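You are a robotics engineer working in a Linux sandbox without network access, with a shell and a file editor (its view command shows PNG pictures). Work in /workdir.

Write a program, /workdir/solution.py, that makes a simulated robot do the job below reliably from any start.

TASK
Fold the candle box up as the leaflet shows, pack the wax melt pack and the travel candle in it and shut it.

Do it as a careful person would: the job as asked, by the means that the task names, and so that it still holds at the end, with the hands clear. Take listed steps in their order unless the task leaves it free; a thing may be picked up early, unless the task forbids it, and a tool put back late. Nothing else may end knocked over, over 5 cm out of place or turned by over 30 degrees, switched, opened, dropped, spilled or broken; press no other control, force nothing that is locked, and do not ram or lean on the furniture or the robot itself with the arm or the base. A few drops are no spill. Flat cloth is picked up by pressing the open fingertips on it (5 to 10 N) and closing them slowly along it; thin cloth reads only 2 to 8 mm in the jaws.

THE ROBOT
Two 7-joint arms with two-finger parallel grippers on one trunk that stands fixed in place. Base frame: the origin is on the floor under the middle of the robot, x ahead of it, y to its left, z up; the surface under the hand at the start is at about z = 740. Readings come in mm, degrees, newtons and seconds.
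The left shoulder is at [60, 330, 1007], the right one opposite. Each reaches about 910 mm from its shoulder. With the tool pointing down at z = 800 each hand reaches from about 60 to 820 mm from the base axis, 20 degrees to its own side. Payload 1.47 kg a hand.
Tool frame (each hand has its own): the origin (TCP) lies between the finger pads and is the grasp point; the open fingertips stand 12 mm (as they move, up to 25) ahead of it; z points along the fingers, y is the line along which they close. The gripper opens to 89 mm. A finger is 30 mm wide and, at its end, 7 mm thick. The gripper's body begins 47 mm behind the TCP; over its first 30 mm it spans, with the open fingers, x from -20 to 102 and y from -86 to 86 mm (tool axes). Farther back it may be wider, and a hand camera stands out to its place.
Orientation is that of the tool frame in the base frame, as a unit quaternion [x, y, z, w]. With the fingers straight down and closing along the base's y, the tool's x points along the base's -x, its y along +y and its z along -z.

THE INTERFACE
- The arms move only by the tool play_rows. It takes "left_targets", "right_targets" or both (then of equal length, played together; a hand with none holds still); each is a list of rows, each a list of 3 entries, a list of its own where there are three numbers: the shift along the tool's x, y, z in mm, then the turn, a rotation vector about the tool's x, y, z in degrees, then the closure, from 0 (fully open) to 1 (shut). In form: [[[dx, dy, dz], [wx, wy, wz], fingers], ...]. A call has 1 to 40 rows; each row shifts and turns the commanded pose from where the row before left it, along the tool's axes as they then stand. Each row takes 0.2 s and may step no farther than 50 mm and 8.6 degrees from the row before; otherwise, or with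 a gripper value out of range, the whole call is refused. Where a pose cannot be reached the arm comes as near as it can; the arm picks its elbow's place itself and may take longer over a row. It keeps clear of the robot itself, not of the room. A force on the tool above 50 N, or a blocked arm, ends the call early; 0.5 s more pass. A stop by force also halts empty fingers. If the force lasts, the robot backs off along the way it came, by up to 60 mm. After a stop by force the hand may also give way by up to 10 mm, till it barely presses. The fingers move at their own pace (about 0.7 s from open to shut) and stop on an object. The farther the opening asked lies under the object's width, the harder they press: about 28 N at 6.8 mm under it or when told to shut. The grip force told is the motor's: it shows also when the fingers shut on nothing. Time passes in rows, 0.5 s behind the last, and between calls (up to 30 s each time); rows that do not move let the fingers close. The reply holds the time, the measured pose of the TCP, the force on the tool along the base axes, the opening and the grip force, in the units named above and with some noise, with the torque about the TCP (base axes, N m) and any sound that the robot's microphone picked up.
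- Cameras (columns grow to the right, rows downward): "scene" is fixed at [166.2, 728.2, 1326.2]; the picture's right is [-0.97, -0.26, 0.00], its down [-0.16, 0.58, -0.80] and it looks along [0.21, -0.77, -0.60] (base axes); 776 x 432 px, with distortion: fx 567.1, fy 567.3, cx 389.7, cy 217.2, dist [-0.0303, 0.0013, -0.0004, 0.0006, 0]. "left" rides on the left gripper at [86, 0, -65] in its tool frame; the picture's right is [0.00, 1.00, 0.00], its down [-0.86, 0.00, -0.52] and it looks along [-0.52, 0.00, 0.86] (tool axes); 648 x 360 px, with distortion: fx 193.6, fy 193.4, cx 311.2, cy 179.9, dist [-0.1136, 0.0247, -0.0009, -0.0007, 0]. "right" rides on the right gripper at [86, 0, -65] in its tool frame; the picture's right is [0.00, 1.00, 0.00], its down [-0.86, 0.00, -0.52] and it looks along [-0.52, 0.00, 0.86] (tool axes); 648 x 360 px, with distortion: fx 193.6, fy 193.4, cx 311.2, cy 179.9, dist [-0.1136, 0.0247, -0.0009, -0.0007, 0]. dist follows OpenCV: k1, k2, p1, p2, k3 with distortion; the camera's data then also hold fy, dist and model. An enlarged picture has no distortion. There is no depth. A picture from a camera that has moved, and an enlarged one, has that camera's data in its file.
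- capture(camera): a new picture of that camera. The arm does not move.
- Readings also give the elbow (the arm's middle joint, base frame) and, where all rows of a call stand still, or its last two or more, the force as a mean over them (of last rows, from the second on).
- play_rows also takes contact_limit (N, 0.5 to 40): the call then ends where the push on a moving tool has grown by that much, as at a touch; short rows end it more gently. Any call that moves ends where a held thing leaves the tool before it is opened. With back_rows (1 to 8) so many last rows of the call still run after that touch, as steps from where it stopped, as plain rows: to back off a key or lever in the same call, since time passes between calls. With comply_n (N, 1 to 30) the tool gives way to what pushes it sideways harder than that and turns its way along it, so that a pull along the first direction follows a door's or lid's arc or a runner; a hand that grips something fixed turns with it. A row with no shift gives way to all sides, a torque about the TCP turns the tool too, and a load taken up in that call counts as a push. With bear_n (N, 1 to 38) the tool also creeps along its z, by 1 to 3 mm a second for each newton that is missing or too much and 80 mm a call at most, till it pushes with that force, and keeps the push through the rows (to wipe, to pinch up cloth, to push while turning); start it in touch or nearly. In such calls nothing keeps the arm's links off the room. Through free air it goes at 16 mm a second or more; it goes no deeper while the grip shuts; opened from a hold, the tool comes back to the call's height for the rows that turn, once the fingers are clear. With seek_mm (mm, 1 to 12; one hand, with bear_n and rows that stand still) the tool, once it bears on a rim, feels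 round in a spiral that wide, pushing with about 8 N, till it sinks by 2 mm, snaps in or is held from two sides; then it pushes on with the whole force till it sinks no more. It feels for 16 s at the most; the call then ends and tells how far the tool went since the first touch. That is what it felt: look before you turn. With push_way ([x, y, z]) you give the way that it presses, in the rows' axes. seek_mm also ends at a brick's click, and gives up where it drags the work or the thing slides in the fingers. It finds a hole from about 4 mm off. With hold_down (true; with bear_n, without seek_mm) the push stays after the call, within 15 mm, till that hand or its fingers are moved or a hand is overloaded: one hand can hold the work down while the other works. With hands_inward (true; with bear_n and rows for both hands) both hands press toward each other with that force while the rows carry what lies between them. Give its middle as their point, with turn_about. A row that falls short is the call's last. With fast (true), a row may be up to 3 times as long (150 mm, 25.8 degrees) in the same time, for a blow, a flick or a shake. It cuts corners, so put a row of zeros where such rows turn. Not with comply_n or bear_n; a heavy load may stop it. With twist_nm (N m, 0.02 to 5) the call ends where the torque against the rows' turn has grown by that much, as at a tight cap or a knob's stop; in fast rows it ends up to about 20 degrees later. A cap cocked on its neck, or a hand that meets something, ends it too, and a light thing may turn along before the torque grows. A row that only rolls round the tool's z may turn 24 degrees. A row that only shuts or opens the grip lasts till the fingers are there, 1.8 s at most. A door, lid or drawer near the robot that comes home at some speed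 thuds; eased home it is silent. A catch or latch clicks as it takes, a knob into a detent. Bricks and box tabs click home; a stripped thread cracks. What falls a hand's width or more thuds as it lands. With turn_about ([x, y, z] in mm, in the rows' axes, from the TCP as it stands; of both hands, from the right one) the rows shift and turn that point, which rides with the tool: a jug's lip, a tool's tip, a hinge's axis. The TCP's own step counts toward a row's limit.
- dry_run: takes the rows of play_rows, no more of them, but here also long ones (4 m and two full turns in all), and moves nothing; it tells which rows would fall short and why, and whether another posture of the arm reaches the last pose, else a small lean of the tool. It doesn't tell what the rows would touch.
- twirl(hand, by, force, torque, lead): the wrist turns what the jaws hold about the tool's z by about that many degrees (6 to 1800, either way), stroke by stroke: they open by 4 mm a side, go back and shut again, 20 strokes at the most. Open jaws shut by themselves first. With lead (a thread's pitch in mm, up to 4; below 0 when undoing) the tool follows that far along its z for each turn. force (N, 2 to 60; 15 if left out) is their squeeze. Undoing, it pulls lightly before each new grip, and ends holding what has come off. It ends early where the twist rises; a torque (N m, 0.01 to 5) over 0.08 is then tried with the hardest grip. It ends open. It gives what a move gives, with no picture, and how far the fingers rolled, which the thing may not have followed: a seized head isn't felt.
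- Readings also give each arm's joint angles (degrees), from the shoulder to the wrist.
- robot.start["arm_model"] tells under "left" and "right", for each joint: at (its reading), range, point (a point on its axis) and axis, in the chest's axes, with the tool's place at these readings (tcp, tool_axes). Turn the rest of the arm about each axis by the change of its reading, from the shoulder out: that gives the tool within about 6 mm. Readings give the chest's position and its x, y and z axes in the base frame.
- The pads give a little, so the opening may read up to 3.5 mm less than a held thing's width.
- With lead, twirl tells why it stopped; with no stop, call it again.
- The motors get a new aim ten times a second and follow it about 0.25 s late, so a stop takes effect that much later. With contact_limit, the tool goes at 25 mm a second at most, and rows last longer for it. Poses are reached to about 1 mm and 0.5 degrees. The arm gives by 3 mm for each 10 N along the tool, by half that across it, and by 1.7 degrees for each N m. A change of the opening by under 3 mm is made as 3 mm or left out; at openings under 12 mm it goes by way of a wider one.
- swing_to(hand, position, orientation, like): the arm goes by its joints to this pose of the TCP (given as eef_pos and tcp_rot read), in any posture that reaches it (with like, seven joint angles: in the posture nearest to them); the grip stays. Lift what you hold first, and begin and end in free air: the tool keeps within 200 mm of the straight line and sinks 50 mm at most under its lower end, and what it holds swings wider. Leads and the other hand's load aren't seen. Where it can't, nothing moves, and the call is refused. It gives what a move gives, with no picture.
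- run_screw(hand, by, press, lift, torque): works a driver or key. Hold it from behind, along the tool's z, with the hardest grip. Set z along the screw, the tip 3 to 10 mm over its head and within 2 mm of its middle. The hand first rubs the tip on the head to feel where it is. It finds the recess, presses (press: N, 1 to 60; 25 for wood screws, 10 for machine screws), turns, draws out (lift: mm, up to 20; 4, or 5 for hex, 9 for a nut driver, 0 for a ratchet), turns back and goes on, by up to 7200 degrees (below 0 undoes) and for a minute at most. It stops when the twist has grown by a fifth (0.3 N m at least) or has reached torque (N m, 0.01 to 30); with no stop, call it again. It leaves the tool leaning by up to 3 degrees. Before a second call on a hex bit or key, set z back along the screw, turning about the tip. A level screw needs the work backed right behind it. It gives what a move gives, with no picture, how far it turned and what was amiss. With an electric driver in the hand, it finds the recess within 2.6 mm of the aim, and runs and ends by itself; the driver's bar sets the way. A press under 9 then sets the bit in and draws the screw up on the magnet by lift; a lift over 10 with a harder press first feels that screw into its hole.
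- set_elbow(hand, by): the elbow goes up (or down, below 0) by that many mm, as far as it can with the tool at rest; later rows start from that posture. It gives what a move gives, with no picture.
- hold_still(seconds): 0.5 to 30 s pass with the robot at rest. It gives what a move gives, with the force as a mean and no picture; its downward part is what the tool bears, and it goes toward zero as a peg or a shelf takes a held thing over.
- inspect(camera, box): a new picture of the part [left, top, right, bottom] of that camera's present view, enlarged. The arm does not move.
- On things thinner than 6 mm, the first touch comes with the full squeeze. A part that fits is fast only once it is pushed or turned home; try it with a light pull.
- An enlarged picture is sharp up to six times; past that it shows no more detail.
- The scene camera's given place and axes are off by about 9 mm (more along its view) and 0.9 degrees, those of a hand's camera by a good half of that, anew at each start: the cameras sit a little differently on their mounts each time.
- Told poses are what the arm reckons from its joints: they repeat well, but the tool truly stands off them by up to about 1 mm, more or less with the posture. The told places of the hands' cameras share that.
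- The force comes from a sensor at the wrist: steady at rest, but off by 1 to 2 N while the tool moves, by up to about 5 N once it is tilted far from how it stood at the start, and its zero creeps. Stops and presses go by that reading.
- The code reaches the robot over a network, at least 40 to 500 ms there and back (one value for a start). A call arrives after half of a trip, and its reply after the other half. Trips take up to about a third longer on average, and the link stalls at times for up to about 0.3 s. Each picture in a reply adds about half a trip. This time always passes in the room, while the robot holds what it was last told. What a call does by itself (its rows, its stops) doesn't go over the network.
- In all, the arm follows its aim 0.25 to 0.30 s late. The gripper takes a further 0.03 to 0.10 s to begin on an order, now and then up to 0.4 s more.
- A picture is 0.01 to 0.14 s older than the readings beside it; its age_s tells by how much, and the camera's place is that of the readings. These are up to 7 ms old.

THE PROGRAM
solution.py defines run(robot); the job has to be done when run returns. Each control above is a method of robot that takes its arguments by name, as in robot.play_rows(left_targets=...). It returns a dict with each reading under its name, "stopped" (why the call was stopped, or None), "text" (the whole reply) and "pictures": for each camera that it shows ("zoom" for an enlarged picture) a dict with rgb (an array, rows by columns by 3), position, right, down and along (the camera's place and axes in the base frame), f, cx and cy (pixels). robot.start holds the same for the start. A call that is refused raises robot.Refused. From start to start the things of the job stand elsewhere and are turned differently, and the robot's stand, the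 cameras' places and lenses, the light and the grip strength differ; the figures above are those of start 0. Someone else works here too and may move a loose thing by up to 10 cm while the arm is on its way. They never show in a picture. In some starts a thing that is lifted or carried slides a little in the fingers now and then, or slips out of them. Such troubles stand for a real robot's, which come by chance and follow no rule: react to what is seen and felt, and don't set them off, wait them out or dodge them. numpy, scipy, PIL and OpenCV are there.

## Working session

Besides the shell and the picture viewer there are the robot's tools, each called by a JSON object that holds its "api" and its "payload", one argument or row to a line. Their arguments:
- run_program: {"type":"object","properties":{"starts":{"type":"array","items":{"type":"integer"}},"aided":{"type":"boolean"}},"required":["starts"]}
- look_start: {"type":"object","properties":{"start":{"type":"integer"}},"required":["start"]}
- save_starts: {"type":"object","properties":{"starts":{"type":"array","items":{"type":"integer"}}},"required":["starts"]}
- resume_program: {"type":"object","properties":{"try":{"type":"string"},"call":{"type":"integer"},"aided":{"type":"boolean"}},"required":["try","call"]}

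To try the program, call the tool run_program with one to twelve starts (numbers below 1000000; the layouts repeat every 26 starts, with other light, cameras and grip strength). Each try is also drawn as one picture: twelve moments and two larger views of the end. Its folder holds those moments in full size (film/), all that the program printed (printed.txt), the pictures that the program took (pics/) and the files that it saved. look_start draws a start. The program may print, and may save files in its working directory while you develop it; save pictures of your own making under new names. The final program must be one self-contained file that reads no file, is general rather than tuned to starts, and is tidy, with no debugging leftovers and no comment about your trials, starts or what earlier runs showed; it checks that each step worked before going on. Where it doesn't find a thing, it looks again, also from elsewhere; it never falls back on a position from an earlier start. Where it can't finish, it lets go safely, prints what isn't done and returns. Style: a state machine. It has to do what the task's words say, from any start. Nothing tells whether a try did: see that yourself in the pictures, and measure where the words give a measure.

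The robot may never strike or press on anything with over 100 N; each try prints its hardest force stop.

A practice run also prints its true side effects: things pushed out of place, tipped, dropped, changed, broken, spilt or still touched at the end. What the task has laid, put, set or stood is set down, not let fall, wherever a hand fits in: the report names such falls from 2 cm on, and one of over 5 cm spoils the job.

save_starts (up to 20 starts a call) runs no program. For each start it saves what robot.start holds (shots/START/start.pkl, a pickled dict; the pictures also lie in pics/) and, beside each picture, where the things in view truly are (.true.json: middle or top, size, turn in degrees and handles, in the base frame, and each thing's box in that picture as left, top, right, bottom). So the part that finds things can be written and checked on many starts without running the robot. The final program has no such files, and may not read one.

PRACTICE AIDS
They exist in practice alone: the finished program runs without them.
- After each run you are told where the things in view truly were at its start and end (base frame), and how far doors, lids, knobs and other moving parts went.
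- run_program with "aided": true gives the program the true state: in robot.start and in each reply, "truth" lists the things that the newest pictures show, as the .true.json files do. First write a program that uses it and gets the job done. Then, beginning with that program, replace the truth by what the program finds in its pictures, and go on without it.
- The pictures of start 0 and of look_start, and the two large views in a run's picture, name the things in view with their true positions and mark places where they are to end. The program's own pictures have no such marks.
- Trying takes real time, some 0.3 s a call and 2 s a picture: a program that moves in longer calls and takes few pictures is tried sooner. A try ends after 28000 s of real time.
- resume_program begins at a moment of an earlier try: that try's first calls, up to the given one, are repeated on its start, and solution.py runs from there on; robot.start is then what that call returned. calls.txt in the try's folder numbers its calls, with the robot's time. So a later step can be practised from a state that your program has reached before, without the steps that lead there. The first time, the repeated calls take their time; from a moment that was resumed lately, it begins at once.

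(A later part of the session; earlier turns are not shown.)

```bash
cd /workdir; cat src/p1_base.py
```

```text
"""Folds the candle box, packs the wax melt pack and the travel candle in it and shuts it.

The job is a state machine (class Job). Every state looks first, acts, and checks what it did.
Motions are written in the box frame: origin in the middle of the box floor on the table,
+Y toward the lid, +X toward the side that is nearer to the robot, z up. The "front" hand works
at the front wall, the "rear" hand at the lid. Lengths are in mm, angles in degrees, forces in N.
"""
import copy
import re
from collections import Counter, namedtuple
from itertools import product

import cv2
import numpy as np
from scipy.spatial.transform import Rotation

TABLE = 740.0
X, Y, UP = np.eye(3)


class Failed(Exception):
    """A step did not work."""


# ---------------------------------------------------------------------------- geometry

def vec(*values):
    return np.array(values, float)


def sind(angle):
    return np.sin(np.radians(angle))


def cosd(angle):
    return np.cos(np.radians(angle))


def turn(axis, angle):
    """The rotation about a unit axis."""
    return cv2.Rodrigues(np.radians(angle) * np.asarray(axis, float))[0]


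def rotation_between(start, end):
    """The rotation vector that takes one frame to another, in the first one's axes."""
    return Rotation.from_matrix(start.T @ end).as_rotvec(degrees=True)


def frame(z, x):
    z = z / np.linalg.norm(z)
    x = x - z * (x @ z)
    x = x / np.linalg.norm(x)
    return np.column_stack([x, np.cross(z, x), z])


def cuboid(low, high):
    return np.array(list(product(*zip(low, high))), float)


# ---------------------------------------------------------------------------- arms and grippers

OPEN = 88.8
PAD_HALF_WIDTH = 15.0
PAD_THICKNESS = 6.5
GRIPPER_SOLIDS = [cuboid((-24, -56, z - 28), (36, 56, z)) for z in range(-44, -200, -28)] + [
    cuboid((30, -22, -104), (114, 22, -60)), cuboid((-58, -22, -124), (-24, 22, -76))]

Way = namedtuple("Way", "position axes closure")


def tool(camera, lean=0.0, toward=0.0):
    """Fingers down, the camera at one azimuth, the wrist leant toward another."""
    upright = frame(-UP, vec(cosd(camera), sind(camera), 0))
    return turn((-sind(toward), cosd(toward), 0), lean) @ upright


def tip_depth(width):
    """How far the fingertips stand ahead of the TCP at this opening."""
    return np.sqrt(55.0 ** 2 - (width / 2 - 8.9) ** 2) - 29.8


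def closure(width):
    return float(np.clip(1 - width / OPEN, 0, 1))


def divide(start, end, count):
    """So many even steps from one waypoint to the next."""
    spin = np.radians(rotation_between(start.axes, end.axes))
    return [Way(start.position + share * (end.position - start.position),
                start.axes @ cv2.Rodrigues(share * spin)[0], end.closure)
            for share in np.arange(1, count + 1) / count]


def steps_needed(start, end, step):
    shift = np.linalg.norm(end.position - start.position)
    spin = rotation_between(start.axes, end.axes)
    most = 23.0 if shift < 0.01 and np.linalg.norm(spin[:2]) < 0.01 else 8.0
    return int(np.ceil(max(shift / step, np.linalg.norm(spin) / most, 0.5) - 1e-6))


class Chain:
    """An arm's kinematics, for choosing postures that later rows can follow."""

    def __init__(self, start, name):
        model = start["arm_model"][name]
        chest, axes = np.array(start["chest position"]), np.array(start["chest axes"]).T
        self.outward = 1 if name == "left" else -1
        self.home = np.array(model["at"])
        self.low, self.high = np.array(model["range"]).T
        self.points = np.array(model["point"]) @ axes.T + chest
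        self.axes = np.array(model["axis"]) @ axes.T
        self.axes /= np.linalg.norm(self.axes, axis=1, keepdims=True)
        self.tcp = axes @ model["tcp"] + chest
        self.tool = Rotation.from_matrix(axes @ np.array(model["tool_axes"]).T).as_matrix()
        self.elbow_room = np.inf

    def forward(self, joints):
        """The tool's position and axes, and each joint's point and axis."""
        spin, shift = np.eye(3), np.zeros(3)
        points, axes = np.empty((7, 3)), np.empty((7, 3))
        for i, angle in enumerate(joints - self.home):
            points[i], axes[i] = spin @ self.points[i] + shift, spin @ self.axes[i]
            spin = spin @ turn(self.axes[i], angle)
            shift = points[i] - spin @ self.points[i]
        return spin @ self.tcp + shift, spin @ self.tool, points, axes

    def solve(self, way, joints):
        """The joints at a waypoint, found by the least motion from these; None if out of reach."""
        for _ in range(30):
            position, axes, points, joint_axes = self.forward(joints)
            spin = axes @ np.radians(rotation_between(axes, way.axes))
            error = np.r_[(way.position - position) / 300, spin]
            size = np.linalg.norm(error)
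            if size < 1e-3:
                return joints
            jacobian = np.vstack([np.cross(joint_axes, position - points).T / 300, joint_axes.T])
            damped = jacobian @ jacobian.T + 1e-4 * np.eye(6)
            change = jacobian.T @ np.linalg.solve(damped, error * min(1, 0.3 / size))
            joints = joints + np.degrees(change)
        return None

    def strain(self, joints):
        """Grows near joint limits, with a straight wrist and with an elbow low or far out."""
        _, _, points, axes = self.forward(joints)
        margin = np.minimum(joints - self.low, self.high - joints)
        forearm = self.outward * points[3, 1] + 85 * abs(axes[3, 1]) + 55
        return ((np.maximum(0, 30 - margin) ** 2).sum() / 100 + 1000 * (margin.min() < 3)
                + max(0, 38 - abs(joints[5])) ** 2 / 50
                + max(0, 1270 - points[3, 2]) ** 2 / 3000
                + max(0, forearm - self.elbow_room) ** 2 / 50)

    def path_strain(self, joints, ways):
        """The worst strain on following the waypoints by rows, from this posture at the first."""
        worst, here = self.strain(joints), ways[0]
        for way in ways[1:]:
            count = steps_needed(here, way, 20.0)
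            if count < 2:
                continue
            for row in divide(here, way, (count + 2) // 3):
                joints = self.solve(row, joints)
                if joints is None:
                    return np.inf
                worst = max(worst, self.strain(joints))
            here = way
        return worst

    def postures(self, way):
        offset = way.position - self.points[0]
        bearing = -self.outward * np.degrees(np.arctan2(offset[1], offset[0]))
        found = []
        for swivel, wrist, roll in product((-60, -30, 0, 30, 60), (-60, 0, 60), (-120, 0, 120)):
            joints = self.solve(way, vec(bearing + swivel, 10, -swivel, 110, wrist, 60, roll))
            if joints is None:
                continue
            joints = (joints + 180) % 360 - 180
            if (np.all((joints > self.low) & (joints < self.high))
                    and all(np.abs(joints - other).max() > 8 for other in found)):
                found.append(joints)
        return found


class Hand:
    """One hand: its readings, its last waypoint (aim) and those expected after each approach (plans)."""

    def __init__(self, name, readings):
        self.name, self.readings = name, readings
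        self.chain = Chain(readings, name)
        self.aim = Way(self.position, self.axes, closure(self.width))
        self.plans = []

    def read(self, key):
        return np.array(self.readings[f"{self.name}_{key}"], float)

    position = property(lambda self: self.read("eef_pos"))
    axes = property(lambda self: Rotation.from_quat(self.read("tcp_rot")).as_matrix())
    force = property(lambda self: self.read("contact_force"))
    width = property(lambda self: float(self.read("grip_width")))
    joints = property(lambda self: self.read("joint angles"))

    def aim_where_it_is(self):
        self.aim = Way(self.position, self.axes, self.aim.closure)

    def shifted(self, shift=(0, 0, 0), width=None):
        """The present aim, shifted along the base axes."""
        return Way(self.aim.position + shift, self.aim.axes,
                   self.aim.closure if width is None else closure(width))

    def solids(self):
        """Convex hulls of the gripper's body and the forearm, which may hide things."""
        position, axes = self.position, self.axes
        links = [*self.chain.forward(self.joints)[2][3:6], position - 230 * axes[:, 2]]
        block = cuboid((-48,) * 3, (48,) * 3)
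        return ([position + solid @ axes.T for solid in GRIPPER_SOLIDS]
                + [point + block for a, b in zip(links, links[1:]) for point in np.linspace(a, b, 5)])


class Body:
    """Moves both hands through waypoints given in the base frame."""

    def __init__(self, robot):
        self.robot = robot
        self.readings = dict(robot.start)
        self.left, self.right = self.hands = [Hand(n, self.readings) for n in ("left", "right")]

    def call(self, control, **arguments):
        try:
            reply = getattr(self.robot, control)(**arguments)
        except self.robot.Refused as refusal:
            raise Failed(f"{control} was refused: {refusal}") from None
        self.readings.update(reply)
        return reply

    def require(self, fine, trouble):
        if not fine:
            raise Failed(trouble)

    def wait(self, seconds):
        self.call("hold_still", seconds=seconds)

    def move(self, hand, *ways, **options):
        return self.play({hand: ways}, **options)

    def play(self, paths, step=35.0, **options):
        """Plays equally long lists of waypoints together; returns the last reply."""
        hands, legs = list(paths), list(zip(*paths.values()))
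        for _ in range(12):
            rows, last = [], [hand.aim for hand in hands]
            for leg in legs:
                count = max(steps_needed(a, b, step) for a, b in zip(last, leg))
                rows += zip(*(divide(a, b, count) for a, b in zip(last, leg)))
                last = leg
            reply = self.play_rows(hands, rows[:40], options)
            stop, done = reply["stopped"], 40
            if stop and "left the tool" in stop:
                row = re.search(r"row (\d+)", stop)
                done = int(row.group(1)) - 1 if row else 0
            elif stop and "as was asked" in stop:
                return reply
            elif stop:
                raise Failed(stop)
            legs = rows[done:]
            if not legs:
                return reply
        raise Failed("the move was interrupted again and again")

    def play_rows(self, hands, rows, options):
        targets = {}
        for hand, ways in zip(hands, zip(*rows)):
            targets[hand.name + "_targets"] = [
                [(a.axes.T @ (b.position - a.position)).tolist(),
                 rotation_between(a.axes, b.axes).tolist(), b.closure]
                for a, b in zip((hand.aim, *ways), ways)]
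        reply = self.call("play_rows", **targets, **options)
        misses = re.findall(r"short by ([\d.]+) mm and ([\d.]+) degrees", reply["text"])
        for hand, way in zip(hands, rows[-1]):
            hand.aim = way
            if reply["stopped"] or misses:
                hand.aim_where_it_is()
            elif "bear_n" in options:
                hand.aim = way._replace(position=hand.position)
        if any(float(mm) > 4 or float(degrees) > 4 for mm, degrees in misses):
            raise Failed("a pose was out of reach")
        return reply

    def bear(self, hand, force, direction, seconds=2.0, stay=False):
        """Pushes along a direction of the base frame; with stay, till the hand is next moved."""
        way = hand.aim.axes.T @ direction / np.linalg.norm(direction)
        keep = {"hold_down": True} if stay else {}
        return self.move(hand, *[hand.aim] * round(seconds / 0.2), bear_n=force,
                         push_way=way.tolist(), **keep)

    def rise(self, height, *hands):
        """Lifts hands straight up into free air, where aim and pose agree again."""
        self.play({hand: [hand.shifted(UP * max(0, TABLE + height - hand.aim.position[2]))] * 2
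                   for hand in hands})
        for hand in hands:
            if (np.linalg.norm(hand.position - hand.aim.position) > 1.5
                    or np.linalg.norm(rotation_between(hand.axes, hand.aim.axes)) > 1):
                hand.aim_where_it_is()

    def approach(self, hovers):
        """Takes hands to waypoints in free air, in postures fit for what is to follow."""
        for hand, hover in hovers.items():
            ways = [hover, *(hand.plans.pop(0) if hand.plans else ())]
            chain, joints = hand.chain, hand.joints
            staying = chain.path_strain(joints, [hand.aim, *ways])
            choices = [] if staying < 6 else [
                (chain.path_strain(posture, ways) + np.abs(posture - joints).sum() / 300, list(posture))
                for posture in chain.postures(hover)]
            strain, posture = min(choices, default=(np.inf, None))
            if strain + 2 < staying:
                self.call("swing_to", hand=hand.name, position=hover.position.tolist(), like=posture,
                          orientation=Rotation.from_matrix(hover.axes).as_quat().tolist())
                hand.aim = hover._replace(closure=hand.aim.closure)
                if np.linalg.norm(hand.position - hand.aim.position) > 5:
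                    hand.aim_where_it_is()
                    raise Failed("the arm did not reach its posture")
        self.play({hand: [hover] for hand, hover in hovers.items()}, step=45.0)
```

```bash
cd /workdir; cat src/p2_vision.py
```

```text
# ---------------------------------------------------------------------------- the things' shapes

HALF = 1.3                      # half the card's thickness; hinges lie this high
FLOOR_X, FLOOR_Y = 69.0, 64.0   # hinge lines round the floor
EAR_Y = 60.7
SIDE, WALL, WALL_TOP = 39.5, 39.0, 7.0
LID_X, LID = 64.4, 118.0
FRONT_MIDDLE = -60.5            # middle of the doubled front wall

Panel = namedtuple("Panel", "name parent hinge outward outline")


def symmetric(*half):
    return [*half, *((-x, y) for x, y in reversed(half))]


def box_panels():
    """The flat blank's convex panels, parents first; each folds upward about its hinge."""
    panels = [
        Panel("floor", None, None, None, symmetric((69, -64), (69, 64))),
        Panel("front", "floor", (0, -64), -Y, symmetric((70.5, -103), (70.5, -64))),
        Panel("top", "front", (0, -103), -Y, symmetric((66, -110), (66, -103))),
        Panel("inner", "top", (0, -110), -Y, symmetric((63, -148), (66, -110))),
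        Panel("back", "floor", (0, 64), Y, symmetric((70.5, 64), (70.5, 103))),
        Panel("lid", "back", (0, 103), Y, symmetric((64.4, 103), (64.4, 221))),
        Panel("flap", "lid", (0, 221), Y, symmetric((58.5, 221), (58.5, 236), (47.5, 251)))]
    wing = [(0, 6), (5, 8), (12, 12), (19, 20), (26, 30), (31, 40), (31, 98), (0, 109)]
    for side, s in (("near", 1), ("far", -1)):
        def flipped(*points):
            return [(s * x, y) for x, y in points]
        panels += [
            Panel(side, "floor", (s * 69, 0), s * X,
                  flipped((69, -60.7), (108.5, -60.7), (108.5, 60.7), (69, 60.7))),
            Panel(side + " front ear", side, (0, -60.7), -Y,
                  flipped((71.5, -60.7), (71.5, -111), (96.5, -111), (106.5, -92), (106.5, -60.7))),
            Panel(side + " back ear", side, (0, 60.7), Y,
                  flipped((71.5, 60.7), (71.5, 107), (106.5, 107), (106.5, 60.7))),
            Panel(side + " wing", "lid", (s * 64.4, 0), s * X,
                  flipped(*((64.4 + depth, 103 + along) for depth, along in wing))),
            Panel(side + " tab", "inner", None, None,
                  flipped((19.5, -148), (19.5, -151.3), (56, -151.3), (56, -148)))]
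    return panels


def prism(outline, height):
    return np.array([(x, y, z) for z in (0, height) for x, y in outline], float)


PANELS = box_panels()
SLABS = [prism(panel.outline, 2 * HALF) for panel in PANELS]
HINGES = [panel.name for panel in PANELS if panel.hinge is not None]


def box_axes(box):
    """The box frame's axes; they are left-handed when the lid lies to the robot's left."""
    return turn(UP, box["yaw"]) * (box["mirror"], 1, 1)


def box_solids(box):
    """The panels' corners in the base frame.

    box holds x, y, yaw, mirror, each hinge's angle, and how far the floor has risen about the
    near side's hinge.
    """
    axes, lifted, pivot = box_axes(box), turn(Y, box["rise"]), vec(FLOOR_X, 0, HALF)
    origin = vec(box["x"], box["y"], TABLE) + axes @ (pivot - lifted @ pivot)
    placed, solids = {None: (axes @ lifted, origin)}, []
    for panel, slab in zip(PANELS, SLABS):
        spin, shift = placed[panel.parent]
        if panel.hinge is not None:
            angle = box[panel.name] + box["rise"] * (panel.name == "near")
            hinge = vec(*panel.hinge, HALF)
            fold = turn((panel.outward[1], -panel.outward[0], 0), angle)
            spin, shift = spin @ fold, shift + spin @ (hinge - fold @ hinge)
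        placed[panel.name] = spin, shift
        solids.append(slab @ spin.T + shift)
    return solids


def rings(*sizes):
    """Level circles, each given by its radius and height."""
    return np.array([(radius * cosd(angle), radius * sind(angle), height)
                     for radius, height in sizes for angle in range(0, 360, 20)])


# label: the part of the top that is not of the item's colour; route: how it is carried over the
# box frame to its slot, which is the last point; camera: where the hand's camera points there.
Item = namedtuple("Item", "name colour shape label width route camera")
WAX = Item("wax melt pack", "mint", prism(symmetric((25, -46), (25, 46)), 24), None, 50,
           [(-180, 5), (-24, 5)], -90)
CANDLE = Item("travel candle", "copper", rings((25, 0), (27, 23), (25.5, 28)), rings((23, 28)), 54,
              [(-150, -110), (33, -110), (33, 5)], 180)

# How the lid may be found while the box is being shut.
Form = namedtuple("Form", "back lid wings flap")
SPRUNG_OPEN, WINGS_IN = Form(50, 35, 55, 54), Form(90, 70, 86, 54)
FLAP_OUTSIDE, FLAP_IN = Form(88, 85, 86, 25), Form(87, 89, 86, 89)


def angles_of(form):
    return {"back": form.back, "lid": form.lid, "near wing": form.wings, "far wing": form.wings,
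            "flap": form.flap}


# ---------------------------------------------------------------------------- seeing

CANVAS = (820, 440)
CELL = 4.0
PLAN = np.stack(np.meshgrid(np.arange(100, 820, CELL), np.arange(-560, 640, CELL), [TABLE],
                            indexing="ij"), -1)[:, :, 0]


class Camera:
    """A hand camera: its lens, the table's colour in it and how it truly sits on its mount."""

    def __init__(self, picture):
        self.focal, self.centre = picture["f"], (vec(*CANVAS) - 1) / 2
        lens = np.array([[picture["f"], 0, picture["cx"]],
                         [0, picture.get("fy", picture["f"]), picture["cy"]], [0, 0, 1]])
        ideal = np.array([[self.focal, 0, self.centre[0]], [0, self.focal, self.centre[1]], [0, 0, 1]])
        self.maps = cv2.initUndistortRectifyMap(lens, np.array(picture.get("dist", np.zeros(5))), None,
                                                ideal, CANVAS, cv2.CV_32FC1)
        self.error = np.zeros(6)
        self.white = None


class View:
    """A picture without distortion, its colours told apart relative to the table's."""

    def __init__(self, camera, picture, solids):
        self.camera = camera
        self.position = np.array(picture["position"], float)
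        self.axes = np.array([picture[key] for key in ("right", "down", "along")], float)
        raw = np.asarray(picture["rgb"], np.float32)
        rgb = cv2.remap(cv2.GaussianBlur(raw, (0, 0), 0.7), *camera.maps, cv2.INTER_LINEAR)
        inside = cv2.remap(np.ones(raw.shape[:2], np.float32), *camera.maps, cv2.INTER_LINEAR) > 0.99
        in_front = [solid for solid in solids if self.local(solid)[:, 2].min() > 10]
        self.seen = inside & (self.draw(in_front) == 0)
        if camera.white is None:
            table = self.sample(rgb * self.seen[..., None], PLAN[55:115, 75:225]).reshape(-1, 3)
            pale = table.min(axis=1)
            camera.white = np.median(table[pale >= np.percentile(pale[pale > 0], 60)], axis=0) + 2
        self.rgb = (rgb + 2) / camera.white
        red, self.light, blue = np.log(self.rgb).transpose(2, 0, 1)
        ruddy, warm = red - self.light, self.light - blue
        brown = ruddy > 0.07 - 0.028 * self.light
        self.card = self.seen & brown & (warm < 0.55) & (ruddy < 0.32) & (self.light > -1.9)
        self.bare = self.seen & ~brown & (self.light > -1.3)
        self.cloth = (warm > 0.5) | (ruddy < -0.13)
        green = cv2.GaussianBlur(ruddy, (0, 0), 1.0)
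        off_cloth = cv2.blur(np.float32(green < -0.11), (11, 11)) < 0.25
        self.colours = {"mint": (green < -0.038) & off_cloth & (self.light > -0.9),
                        "copper": (ruddy > 0.11) & (ruddy > 0.85 * warm + 0.02) & (self.light > -1.8)}

    def local(self, points):
        local = (points - self.position) @ self.axes.T
        error = self.camera.error
        return local @ cv2.Rodrigues(np.radians(error[3:]))[0].T + error[:3]

    def project(self, points):
        local = self.local(points)
        return local[..., :2] / np.maximum(local[..., 2:], 10) * self.camera.focal + self.camera.centre

    def sample(self, image, points):
        return self.lookup(image, self.project(points))

    @staticmethod
    def lookup(image, pixels):
        return cv2.remap(image.astype(np.float32, copy=False), pixels.astype(np.float32), None,
                         cv2.INTER_LINEAR)

    def draw(self, solids):
        """The mask that convex solids cover."""
        mask = np.zeros(CANVAS[::-1], np.uint8)
        for solid in solids:
            corners = np.round(np.clip(self.project(solid), -4000, 4000) * 8).astype(np.int32)
            cv2.fillConvexPoly(mask, cv2.convexHull(corners), 1, shift=3)
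        return mask

    def outline(self, solids):
        """Points on the solids' common silhouette: two corners, the share between, the normal."""
        rows, first = [], 0
        for solid in solids:
            pixels = self.project(solid)
            if self.local(solid)[:, 2].min() > 15:
                hull = cv2.convexHull(pixels.astype(np.float32), returnPoints=False).ravel()
                for a, b in zip(hull, np.roll(hull, -1)):
                    edge = pixels[b] - pixels[a]
                    length = np.linalg.norm(edge)
                    count = int(min(length / 3, np.linalg.norm(solid[b] - solid[a]) / 3))
                    rows += [(first + a, first + b, (i + 0.5) / count, edge[1] / length, -edge[0] / length)
                             for i in range(count)]
            first += len(solid)
        rows = np.array(rows).reshape(-1, 5)
        if len(rows):
            beyond = self.trace(np.vstack(solids), rows) + 2 * rows[:, 3:]
            rows = rows[self.lookup(self.draw(solids), beyond[None])[0] < 0.2]
        return rows

    def trace(self, corners, rows):
        pixels = self.project(corners)
        a, b = pixels[rows[:, 0].astype(int)], pixels[rows[:, 1].astype(int)]
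        return a + rows[:, 2:3] * (b - a)

    def edges(self, pixels, normals, span):
        """How far along each normal the card ends (nan if it doesn't), and where that can be told."""
        reach = np.arange(-span, span + 0.1, 0.5)
        lines = pixels[:, None] + reach[:, None] * normals[:, None]
        card, bare = self.lookup(self.card, lines), self.lookup(self.bare, lines)
        drop = cv2.blur(card[:, :-1] * bare[:, 1:], (3, 1))
        middle = reach[np.argmax(drop * (1 - 0.01 * np.abs(reach[1:])), axis=1)] + 0.25
        close = pixels[:, None] + (middle[:, None] + np.arange(-3, 3.1, 0.5))[..., None] * normals[:, None]
        tint = self.lookup(self.rgb[..., 0] - self.rgb[..., 1], close)
        inner, outer = tint[:, :2].mean(axis=1), tint[:, -2:].mean(axis=1)
        share = np.clip((tint - outer[:, None]) / np.maximum(inner - outer, 1e-3)[:, None], 0, 1)
        offset = middle - 3.25 + 0.5 * share.sum(axis=1)
        clean = ((drop.max(axis=1) > 0.1) & (inner - outer > 0.012)
                 & (self.lookup(self.bare, close[:, -3:]).min(axis=1) > 0.5))
        telling = (card + bare)[:, np.abs(reach) <= 3].min(axis=1) > 0.5
        return np.where(clean, offset, np.nan), telling


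def climb(score, guess, steps, rounds):
    """Pattern search over the entries named in steps, halving them after each round."""
    best, top = dict(guess), score(guess)
    for scale in 0.5 ** np.arange(rounds):
        for _ in range(6):
            before = top
            for key, sign in product(steps, (1, -1)):
                trial = {**best, key: best[key] + sign * scale * steps[key]}
                value = score(trial)
                if value > top:
                    best, top = trial, value
            if top == before:
                break
    return best, top


def find_blank(views):
    """The flat blank's rough x, y and yaw anywhere on the table, and how well it matches."""
    evidence = sum(view.sample(view.card.astype(int) - view.bare, PLAN) for view in views) / len(views)
    evidence = np.pad(evidence, 70).astype(np.float32)
    best = (-np.inf, 0, 0, 0)
    for yaw in range(0, 360, 4):
        shape = np.zeros((141, 141), np.uint8)
        for slab in SLABS:
            corners = (slab @ turn(UP, yaw).T)[:, 1::-1] / CELL + 70
            cv2.fillConvexPoly(shape, cv2.convexHull(np.round(corners * 8).astype(np.int32)), 1, shift=3)
        template = 2.0 * shape - cv2.dilate(shape, np.ones((9, 9), np.uint8))
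        match = cv2.matchTemplate(evidence, template.astype(np.float32), cv2.TM_CCORR)
        cell = np.unravel_index(match.argmax(), match.shape)
        best = max(best, (match[cell] / np.abs(template).sum(), *PLAN[cell][:2], yaw))
    return best


def match_box(views, box, steps):
    """Coarse fit: lays the box over as much card and as little bare table as it can."""
    evidence = [view.card.astype(np.float32) - view.bare for view in views]

    def score(trial):
        solids = box_solids(trial)
        return sum(cv2.mean(image * view.draw(solids))[0] for view, image in zip(views, evidence))
    return climb(score, box, steps, 4)[0]


Fit = namedtuple("Fit", "box agreement doubt")


def fit_box(views, box, spread, cameras=(), spans=(9, 6, 4, 3, 3)):
    """Fine fit of the box's silhouette to the card's edges.

    spread gives the entries that may change, each with its prior deviation. The mounts of the
    cameras named are fitted along with them. The result tells the share of each view's
    silhouette that lies on an edge, and each entry's remaining deviation.
    """
    keys, prior, box = list(spread), box, dict(box)
    deviation = np.r_[[spread[key] for key in keys], np.tile([5, 5, 5, 0.6, 0.6, 0.6], len(cameras))]
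    for span in spans:
        solids = box_solids(box)
        corners = np.vstack(solids)
        nudged = [np.vstack(box_solids({**box, key: box[key] + 0.1})) for key in keys]
        normal_matrix = np.diag(deviation ** -2.0)
        pull = np.concatenate([[prior[key] - box[key] for key in keys],
                               *(-camera.error for camera in cameras)]) / deviation ** 2
        agreement = []
        for view in views:
            rows = view.outline(solids)
            if len(rows) < 10:
                continue
            pixels, normals = view.trace(corners, rows), rows[:, 3:]
            moved = [view.trace(other, rows) for other in nudged]
            for camera, i in product(cameras, range(6)):
                camera.error[i] += 0.1
                moved.append(view.trace(corners, rows))
                camera.error[i] -= 0.1
            slopes = ((np.array(moved) - pixels) * normals).sum(axis=2).T / 0.1
            offsets, telling = view.edges(pixels, normals, span)
            found = np.isfinite(offsets)
            offsets = np.where(found, offsets, 0)
            weights = found / (1 + (offsets / (span / 3.5)) ** 2) ** 2 / 1.5 ** 2
            normal_matrix += slopes.T @ (slopes * weights[:, None])
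            pull += slopes.T @ (weights * offsets)
            agreement.append(((found & telling & (np.abs(offsets) < 1.5)).sum(), telling.sum()))
        covariance = np.linalg.inv(normal_matrix)
        change = covariance @ pull
        for key, value in zip(keys, change):
            box[key] += value
        for camera, value in zip(cameras, change[len(keys):].reshape(-1, 6)):
            camera.error += value
    return Fit(box, np.array(agreement).reshape(-1, 2), dict(zip(keys, np.sqrt(np.diag(covariance)))))


def placed(shape, place):
    return shape @ turn(UP, place["yaw"]).T + (place["x"], place["y"], place["z"])


def find_item(item, views, region, base=TABLE):
    """The item's x, y and yaw within a region of the plan, or None if it isn't to be seen there."""
    masks = [view.colours[item.colour] & view.seen for view in views]
    known = [mask | (view.seen & (view.light > -1.1)) for view, mask in zip(views, masks)]
    halfway = PLAN + UP * (base - TABLE + item.shape[:, 2].mean())
    plan = sum(view.sample(mask, halfway) for view, mask in zip(views, masks))
    density = (cv2.GaussianBlur(plan, (0, 0), 5) - cv2.GaussianBlur(plan, (0, 0), 12)) * region

    def overlap(place):
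        both = either = 0
        solid = placed(item.shape, place)
        for view, coloured, telling in zip(views, masks, known):
            inner = view.draw([solid]) > 0
            outer = view.draw([1.8 * solid - 0.8 * solid.mean(axis=0)]) > 0
            if item.label is not None:
                inner &= view.draw([placed(item.label, place)]) == 0
            both += np.count_nonzero(inner & coloured)
            either += np.count_nonzero((inner & telling) | (outer & coloured))
        return both / (either + 30)

    steps = {"x": 12, "y": 12, "yaw": 12} if item.label is None else {"x": 12, "y": 12}
    best, top = None, 0.45
    for _ in range(6):
        cell = np.unravel_index(density.argmax(), density.shape)
        if density[cell] < 0.02:
            break
        cv2.circle(density, (int(cell[1]), int(cell[0])), 15, 0, cv2.FILLED)
        seeds = [dict(zip("xy", PLAN[cell]), z=base, yaw=yaw) for yaw in range(0, 180, 20)]
        place, value = climb(overlap, max(seeds, key=overlap), steps, 5)
        if value > top:
            best, top = place, value
    return best


def work_area(views, box):
    """The x of the table's front edge, and the y of the cloths on both sides of the blank."""
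    middle = np.abs(PLAN[0, :, 1] - box["y"]) < 250
    steps = 0
    for view in views:
        light = view.sample(view.light, PLAN)
        seen = cv2.erode(view.sample(view.seen & ~view.card, PLAN), np.ones((5, 5))) > 0.99
        steps = steps + (np.clip(light[2:] - light[:-2], -0.3, 0.3) * (seen[2:] & seen[:-2]))[:, middle]
    ahead = PLAN[1:-1, 0, 0]
    edge = ahead[np.argmax(steps.sum(axis=1) * (ahead < box["x"]))]
    band = PLAN[(PLAN[:, 0, 0] > edge + 20) & (PLAN[:, 0, 0] < edge + 220)]
    votes = sum(view.sample(view.cloth & view.seen, band) for view in views)
    voters = sum(view.sample(view.seen & (view.light > -1.3), band) for view in views)
    taken = band[0, (votes > 0.6 * voters + 0.1).sum(axis=0) >= 4, 1]
    right = max(taken[taken < box["y"] - 100], default=box["y"] - 320)
    left = min(taken[taken > box["y"] + 100], default=box["y"] + 320)
    return edge, right, left
```

```bash
cd /workdir; sed -n 1,400p src/p3_job.py
```

```text
# ---------------------------------------------------------------------------- the workbench

class Bench(Body):
    """The hands at the box: keeps track of it and turns box-frame places into waypoints."""

    def __init__(self, robot):
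        super().__init__(robot)
        self.cameras = {}
        self.box = dict.fromkeys([*HINGES, "rise"], 0.0)
        self.front, self.rear = self.hands
        self.items = {}
        self.edge = self.middle = self.region = None

    def to_base(self, point):
        return vec(self.box["x"], self.box["y"], TABLE) + box_axes(self.box) @ point

    def to_box(self, point):
        return box_axes(self.box).T @ (point - self.to_base((0, 0, 0)))

    def along(self, *direction):
        return box_axes(self.box) @ direction

    def way(self, point, axes, width, offset=None):
        """The waypoint that has a point of the tool (else its tip's middle) at a point of the box."""
        offset = (0, 0, tip_depth(width)) if offset is None else offset
        return Way(self.to_base(point - axes @ offset),
                   box_axes(self.box) @ axes * (1, self.box["mirror"], 1), closure(width))

    def pad_way(self, point, axes, width, side, x=0.0):
        """Likewise for the tip of the pad that lies toward one side."""
        return self.way(point, axes, width, (x, np.sign(axes[:, 1] @ side) * width / 2, tip_depth(width)))

    def pivoted(self, way, point, axis, angle):
        """A waypoint turned about a line of the box frame."""
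        axes, centre = box_axes(self.box), self.to_base(point)
        spin = axes @ turn(axis, angle) @ axes.T
        return Way(centre + spin @ (way.position - centre), spin @ way.axes, way.closure)

    def tip(self, hand, x=0.0):
        return self.to_box(hand.position + hand.axes @ (x, 0, tip_depth(hand.width)))

    def push(self, hand):
        """The force that the hand exerts, in the box frame."""
        return -box_axes(self.box).T @ hand.force

    def view(self, hand, picture):
        if hand not in self.cameras:
            self.cameras[hand] = Camera(picture)
        return View(self.cameras[hand], picture, self.left.solids() + self.right.solids())

    def look(self, *hands):
        return [self.view(hand, self.call("capture", camera=hand.name)["pictures"][hand.name])
                for hand in hands or self.hands]

    def step_back(self):
        """Lifts the hands that are in free air, for another view."""
        free = [hand for hand in self.hands if hand.position[2] > TABLE + 85]
        if free:
            self.play({hand: [hand.shifted(50 * UP)] for hand in free})

    def locate(self, *forms, **loose):
        """Measures the box's place and the hinges named, which may be off by the degrees given.

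        With forms of the lid, it also tells which of them the lid has.
        """
        spread = {"x": 12, "y": 12, "yaw": 6, **{key: 2.5 for key in HINGES if self.box[key] > 3}, **loose}
        steps = {"x": 32, "y": 32, "yaw": 12, **{key: off for key, off in loose.items() if off > 5}}
        guesses = [{**self.box, **angles_of(form)} for form in forms] or [self.box]
        for _ in range(3):
            views = self.look()
            fit, guess = max(((fit_box(views, start, spread), guess) for guess in guesses
                              for start in (guess, match_box(views, guess, steps))),
                             key=lambda pair: pair[0].agreement.sum(axis=0) @ (3, -1))
            self.last = fit
            matched, telling = fit.agreement.sum(axis=0)
            if matched > 0.6 * telling and max(fit.doubt[key] for key in ("x", "y", "yaw")) < 1:
                self.box = {**guess, **{key: fit.box[key] for key in ("x", "y", "yaw", *loose)}}
                return views
            self.step_back()
        raise Failed("the box was not to be made out")

    def end_of(self, hand):
        """The sign of Y on the side from which a hand comes."""
        return -1 if hand is self.front else 1

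    def side_hands(self, y):
        """The hands for the near and the far side of a box at this y; the far one has less far to reach."""
        return self.hands[::-1] if y > 0 else self.hands

    def clear_stretch(self):
        """A y at which a finger has room beside the far edge."""
        things = [self.to_box(corner)[:2] for item, place in self.items.values()
                  for corner in placed(item.shape, place)]

        def room(y):
            return min([40] + [np.linalg.norm(thing - (-122, y)) for thing in things]) - abs(y - 5) / 20
        return max(range(-40, 46, 5), key=room)

    def work_place(self, best, nearest_edge, half_width):
        """Where to work on the box: between the cloths, at the best x that edge and items allow."""
        mirror = self.box["mirror"]
        nearest_item = min((placed(item.shape, place)[:, 0].min() for item, place in self.items.values()),
                           default=self.edge + 250)
        return {"x": max(self.edge + nearest_edge, min(best, nearest_item - half_width - 10)),
                "y": self.middle + 45 * mirror, "yaw": 90.0 + 90 * mirror}

    def hold(self, hand, point, axes, force, height=2 * HALF):
        """Keeps a point pressed down with the shut fingers, and looks whether it is the right one."""
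        self.move(hand, *(self.way((*point, height + z), axes, 0) for z in (55, 20, 9, 4)))
        self.bear(hand, force, -UP, stay=True)
        self.require(self.push(hand)[2] < -force / 2, "the holding hand found nothing to press on")
        self.locate()
        self.require(np.linalg.norm(self.tip(hand)[:2] - point) < 12, "the box has moved")

    def pinch(self, hand, way, thickness=2 * HALF):
        """Shuts the fingers and makes sure of what is between them."""
        self.move(hand, way._replace(closure=1.0))
        self.check_pinch(hand, thickness)

    def check_pinch(self, hand, thickness=2 * HALF):
        self.require(thickness - 1.5 < hand.width < thickness + 2,
                     f"the {hand.name} hand's fingers are {hand.width:.1f} mm apart, not {thickness:.1f}")

    def feel(self, hand, way_at, depth, direction, force, stiffness):
        """Goes deeper or back along a line till the hand pushes with about this force."""
        idle = self.push(hand) @ direction
        for _ in range(6):
            self.move(hand, *[way_at(depth)] * 2, step=4)
            missing = force - (self.push(hand) @ direction - idle)
            if abs(missing) < 1.2:
                return depth
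            depth += np.clip(missing / stiffness, -4, 4)
        raise Failed("the finger did not find its touch")

    def let_go(self):
        """Sets down what is held, opens the fingers and takes both hands away, upward."""
        for hand in self.hands:
            hand.aim_where_it_is()
            try:
                if hand.width > 40 and closure(hand.width) < hand.aim.closure - 0.02:
                    self.move(hand, hand.shifted(-70 * UP), contact_limit=3, step=4)
                if hand.position[2] < TABLE + 200:
                    width = min(hand.width + 12, OPEN) if hand.width > 1 else 0
                    self.move(hand, *[hand.shifted(width=width)] * 3)
                    self.move(hand, hand.shifted(-45 * hand.axes[:, 2]), step=12)
                self.rise(180, hand)
            except Failed as trouble:
                print(f"The {hand.name} hand could not draw back fully: {trouble}.")


def lid_frame(back, lid=0.0):
    """The lid's hinge, the direction along the lid and its inner face's normal."""
    angle = back + lid
    return (vec(0, FLOOR_Y + WALL * cosd(back), HALF + WALL * sind(back)),
            vec(0, cosd(angle), sind(angle)), vec(0, -sind(angle), cosd(angle)))


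def lid_point(back, lid, x, along, inward):
    hinge, direction, normal = lid_frame(back, lid)
    return hinge + x * X + along * direction + inward * normal


# ---------------------------------------------------------------------------- the job

class Job(Bench):
    """The states: each is a method that returns the name of the next one."""

    TRIES = 4

    def run(self, state="survey"):
        tries = Counter()
        while state != "done":
            tries[state] += 1
            if tries[state] > self.TRIES * (4 if state == "check_lid" else 1):
                print(f"Not done: {state.replace('_', ' ')} and the steps after it.")
                return
            try:
                if state != "survey":
                    Rehearsal(self).plan(state)
                state = getattr(self, state)()
            except Failed as trouble:
                print(f"{state}: {trouble}.")
                self.let_go()
        print("The box is folded, packed and shut.")

    # -- finding things

    def survey(self):
        """Finds the blank and the items, and from the blank's views how the cameras sit."""
        pictures = self.readings.get("pictures") or {}
        at_start = all(hand.name in pictures for hand in self.hands)
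        sights = [[self.view(hand, pictures[hand.name]) for hand in self.hands] if at_start else self.look()]
        for swivel in (175, 270, 175, 90, 175, 270):
            match, x, y, _ = find_blank(sights[-1])
            self.spread_hands(*((x, y) if match > 0.4 else (440, 60)), swivel)
            sights = sights[-2:] + [self.look()]
            if len(sights) == 3 and swivel == 270 and self.calibrate(sum(sights, [])):
                break
        else:
            raise Failed("the blank was not found")
        views = sum(sights, [])
        mirror = self.box["mirror"] = 1 if cosd(self.box["yaw"]) < 0 else -1
        self.front, self.rear = self.hands[::mirror]
        self.edge, right, left = work_area(views, self.box)
        self.middle = (left + right) / 2
        self.right.chain.elbow_room = 530 - self.middle
        x, y = PLAN[..., 0], PLAN[..., 1]
        self.region = (x > self.edge) & (x < self.edge + 400) & (y > right - 80) & (y < left + 100)
        for item in (WAX, CANDLE):
            place = find_item(item, views, self.region)
            if place:
                self.items[item.name] = item, place
        return "crease_near_side"

    def spread_hands(self, x, y, swivel):
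        """Poses both hands over a spot, their cameras turned so far from the robot by way of inboard."""
        ahead, apart, height = {90: (0, 190, 260), 175: (45, 165, 220), 270: (0, 120, 160)}[swivel]
        self.approach({hand: Way(vec(max(x, 420) + ahead, min(y, 90) + side * apart, TABLE + height),
                                 tool(180 + side * swivel), 0.0)
                       for hand, side in zip(self.hands, (1, -1))})

    def calibrate(self, views):
        """Fits the blank and both cameras' mounts to views of it; tells whether they all agree."""
        cameras = list(self.cameras.values())
        for camera in cameras:
            camera.error[:] = 0
        match, x, y, yaw = find_blank(views)
        guess = {**self.box, "x": x, "y": y, "yaw": yaw, "mirror": 1}
        fit = fit_box(views, guess, {"x": 20, "y": 20, "yaw": 6}, cameras, (14, 12, 9, 6, 4, 3, 3))
        self.box = fit.box
        return match > 0.3 and len(fit.agreement) > 4 and all(a > 0.6 * b for a, b in fit.agreement)

    # -- leaflet, step 2: the sides

    def crease_near_side(self):
        """Holds the near side flat and lifts the rest, so that the side then stands off the table."""
        holder, hand = self.side_hands(self.box["y"])
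        y, upright, axes = self.clear_stretch(), tool(90 * self.end_of(holder)), tool(90 * self.end_of(hand), 4, 180)
        self.approach({holder: self.way((88, y, 110), upright, 0), hand: self.way((-85, y, 110), axes, 70)})
        self.locate(near=8)
        self.hold(holder, (88, y), upright, 25)
        self.box.update(rise=max(self.box["near"], 0), near=0.0)
        for _ in range(3):
            self.lift_far_edge(hand, axes, y)
            self.box["rise"] = 12.0
            self.locate(rise=8)
            if self.box["rise"] > 7:
                self.rise(100, holder)
                self.box.update(near=self.box["rise"], rise=0.0)
                return "fold_near_side"
        self.box.update(near=self.box["rise"], rise=0.0)
        raise Failed("the blank's far edge slid off the finger")

    def lift_far_edge(self, hand, axes, y):
        """Presses a pad against the far edge and takes it along, upward, by friction."""
        length = 2 * FLOOR_X + SIDE

        def at(radius, height, angle=0.0):
            point = (FLOOR_X - radius * cosd(angle), y, height + radius * sind(angle))
            return self.pad_way(point, axes, 70, -X)
        low = max(self.box["rise"] - 1.0, 0) if self.box["rise"] > 2 else 0
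        self.move(hand, *(at(length + 8, z, low) for z in (45, 15, 6, 6)))
        height = 0 if low else -self.feel(hand, lambda depth: at(length + 8, -depth), -1, -UP, 2.5, 3.3)
        radius = length - self.feel(hand, lambda depth: at(length - depth, height, low), 4, X, 7.5, 1.3)
        self.move(hand, *(at(radius, height, angle) for angle in np.linspace(low, 36, 12)))
        self.wait(1.5)
        self.move(hand, *(at(radius, height, angle) for angle in (32, 28, 24, 20)),
                  at(length + 18, height, 20), self.way((-90, y, 135), axes, 70))

    def fold_near_side(self):
        self.fold_side("near", 1, *self.side_hands(self.box["y"]), 0)
        return "crease_far_side"

    def crease_far_side(self):
        """Slides the blank by its near wall into free room, then lifts it off the held far side."""
        goal = self.work_place(400, 90, 112)
        hand, holder = self.side_hands(goal["y"])
        end = self.end_of(holder)
        holding, spot = tool(90 * end, 30, 180), (-86, 25 * end)

        def wall(height, width):
            lean = 90 - self.box["near"] - 2
            point = vec(FLOOR_X, -10 * end, HALF) + height * vec(sind(lean), 0, cosd(lean))
            return self.way(point, tool(-90 * end, lean, 0), width)
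        self.approach({hand: wall(100, 30), holder: self.way((-70, 110 * end, 130), tool(90 * end, 10, 180), 0)})
        self.locate()
        self.move(hand, wall(70, 30), wall(45, 30), wall(30, 30), wall(17, 30))
        self.pinch(hand, hand.aim)
        self.box.update(goal)
        self.play({hand: divide(hand.aim, wall(17, 0), 16),
                   holder: divide(holder.aim, self.way((-85, 60 * end, 110), tool(90 * end, 25, 180), 0), 16)})
        self.check_pinch(hand)
        self.locate()
        self.hold(holder, spot, holding, 22)
        grip = hand.aim

        def lifted(*angles):
            return [self.pivoted(grip, (-FLOOR_X, 0, HALF), -Y, angle) for angle in angles]
        self.move(hand, *lifted(*range(3, 43, 3)))
        self.wait(2)
        self.check_pinch(hand)
        self.move(hand, *lifted(*range(38, 13, -4)))
        self.move(holder, self.way((-85, 40 * end, 100), holding, 0))
        self.rise(100, holder)
        self.move(hand, *lifted(10, 6, 3, 0), *[grip._replace(closure=closure(30))] * 2, wall(100, 30))
        self.box["far"] = 15.0
        return "fold_far_side"

    def fold_far_side(self):
        holder, hand = self.side_hands(self.work_place(400, 90, 112)["y"])
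        self.fold_side("far", -1, hand, holder, self.clear_stretch())
        return "fold_front_ears"

    def fold_side(self, name, side, hand, holder, y):
        """Runs a slanted pad under the side's edge and folds it well past upright, as it springs back."""
        outward, slant, width, bite = side * X, 30, 22, 11
        end = self.end_of(hand)
        axes, holding = tool(90 * end, slant, 90 - 90 * side), tool(-90 * end, 15, 90 + 90 * side)
        ramp = -axes[:, 2]
        lowest = 1 + PAD_THICKNESS * sind(slant)

        def beside(height):
            return self.pad_way((side * (FLOOR_X + SIDE + 7), y, height), axes, width, outward)

        def under(angle):
            across = cosd(angle) * outward + sind(angle) * UP
            edge = (vec(side * FLOOR_X, y, HALF) + SIDE * across
                    + HALF * (sind(angle) * outward - cosd(angle) * UP))
            if angle < 90 - slant:
                return self.pad_way(edge - ramp * min(bite, (edge[2] - lowest) / cosd(slant)), axes, width, outward)
            return self.pad_way(edge - bite * across, axes, width, outward)
        spot = (-side * 32, y - end * 10)
        self.approach({hand: beside(100), holder: self.way((*spot, 100), holding, 0)})
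        self.locate(**{name: 8})
        self.hold(holder, spot, holding, 30)
        self.move(hand, beside(55), beside(20), beside(10), beside(lowest))
        self.move(hand, *map(under, np.linspace(12, 133, 28)), step=5)
        self.wait(9)
        self.move(hand, *map(under, np.linspace(133, 62, 10)))
        self.move(hand, hand.shifted(self.along(*25 * ramp)))
        self.rise(110, hand, holder)
        self.box[name] = 77.0
        self.locate(**{name: 12})
        self.require(self.box[name] > 65, f"the {name} side stands at only {self.box[name]:.0f} degrees")

    # -- leaflet, step 3: the ears

    def fold_front_ears(self):
        self.fold_ears("front", -1, self.front, self.rear)
        return "fold_back_ears"

    def fold_back_ears(self):
        self.fold_ears("back", 1, self.rear, self.front)
        return "fold_front_wall"

    def fold_ears(self, name, end, hand, holder):
        """Pinches each ear from above and turns it about its hinge."""
        holding, spot = tool(-90 * end, 10, -90 * end), (0, -end * 128)

        def ear(side, angle, width, height=20, out=0):
            across = cosd(angle) * end * Y - sind(angle) * side * X
            point = vec(side * (FLOOR_X + out), end * EAR_Y, height) + 32 * across
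            return self.way(point, frame(-UP, side * across), width)
        self.approach({holder: self.way((*spot, 110), holding, 0), hand: ear(1, 0, 30, 110)})
        self.locate()
        self.hold(holder, spot, holding, 18)
        for wall, side in (("near", 1), ("far", -1)):
            if self.box[f"{wall} {name} ear"] > 45:
                continue
            self.move(hand, *(ear(side, 0, 30, height, 6) for height in (90, 55, 40, 28, 20)))
            self.pinch(hand, ear(side, 0, 0))
            self.move(hand, *(ear(side, angle, 0) for angle in np.linspace(0, 142, 20)[1:]))
            self.wait(5)
            self.check_pinch(hand)
            self.box[f"{wall} {name} ear"] = 83.0
            self.move(hand, *(ear(side, angle, 0) for angle in np.linspace(142, 80, 9)[1:]),
                      *[ear(side, 80, 24)] * 3, ear(side, 80, 24, 90))
        self.rise(110, holder)

    # -- leaflet, steps 4 and 5: the front wall, rolled in over the ears

    def fold_front_wall(self):
        """Raises the front flap with a finger, rolls it over the ears and presses its tabs home."""
        front, rear = self.front, self.rear
        gripping, x = tool(90, 18, 90), -33

        def wall(lift, width, out=0):
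            return self.way((FLOOR_X + out, 12, 9.6 + lift), gripping, width)

        def finger(x, y, z, lean, side, back=0.0):
            return self.way((x, y, z), tool(180, lean, -90), 0, (0, side, tip_depth(0) - back))

        def heading(angle):
            return vec(-cosd(angle), sind(angle))

        def raising(angle, shift):
            point = (vec(shift - FLOOR_Y, HALF) + 87.3 * heading(angle) + HALF * heading(angle - 90)
                     - 15 * heading(max(angle, 60)))
```

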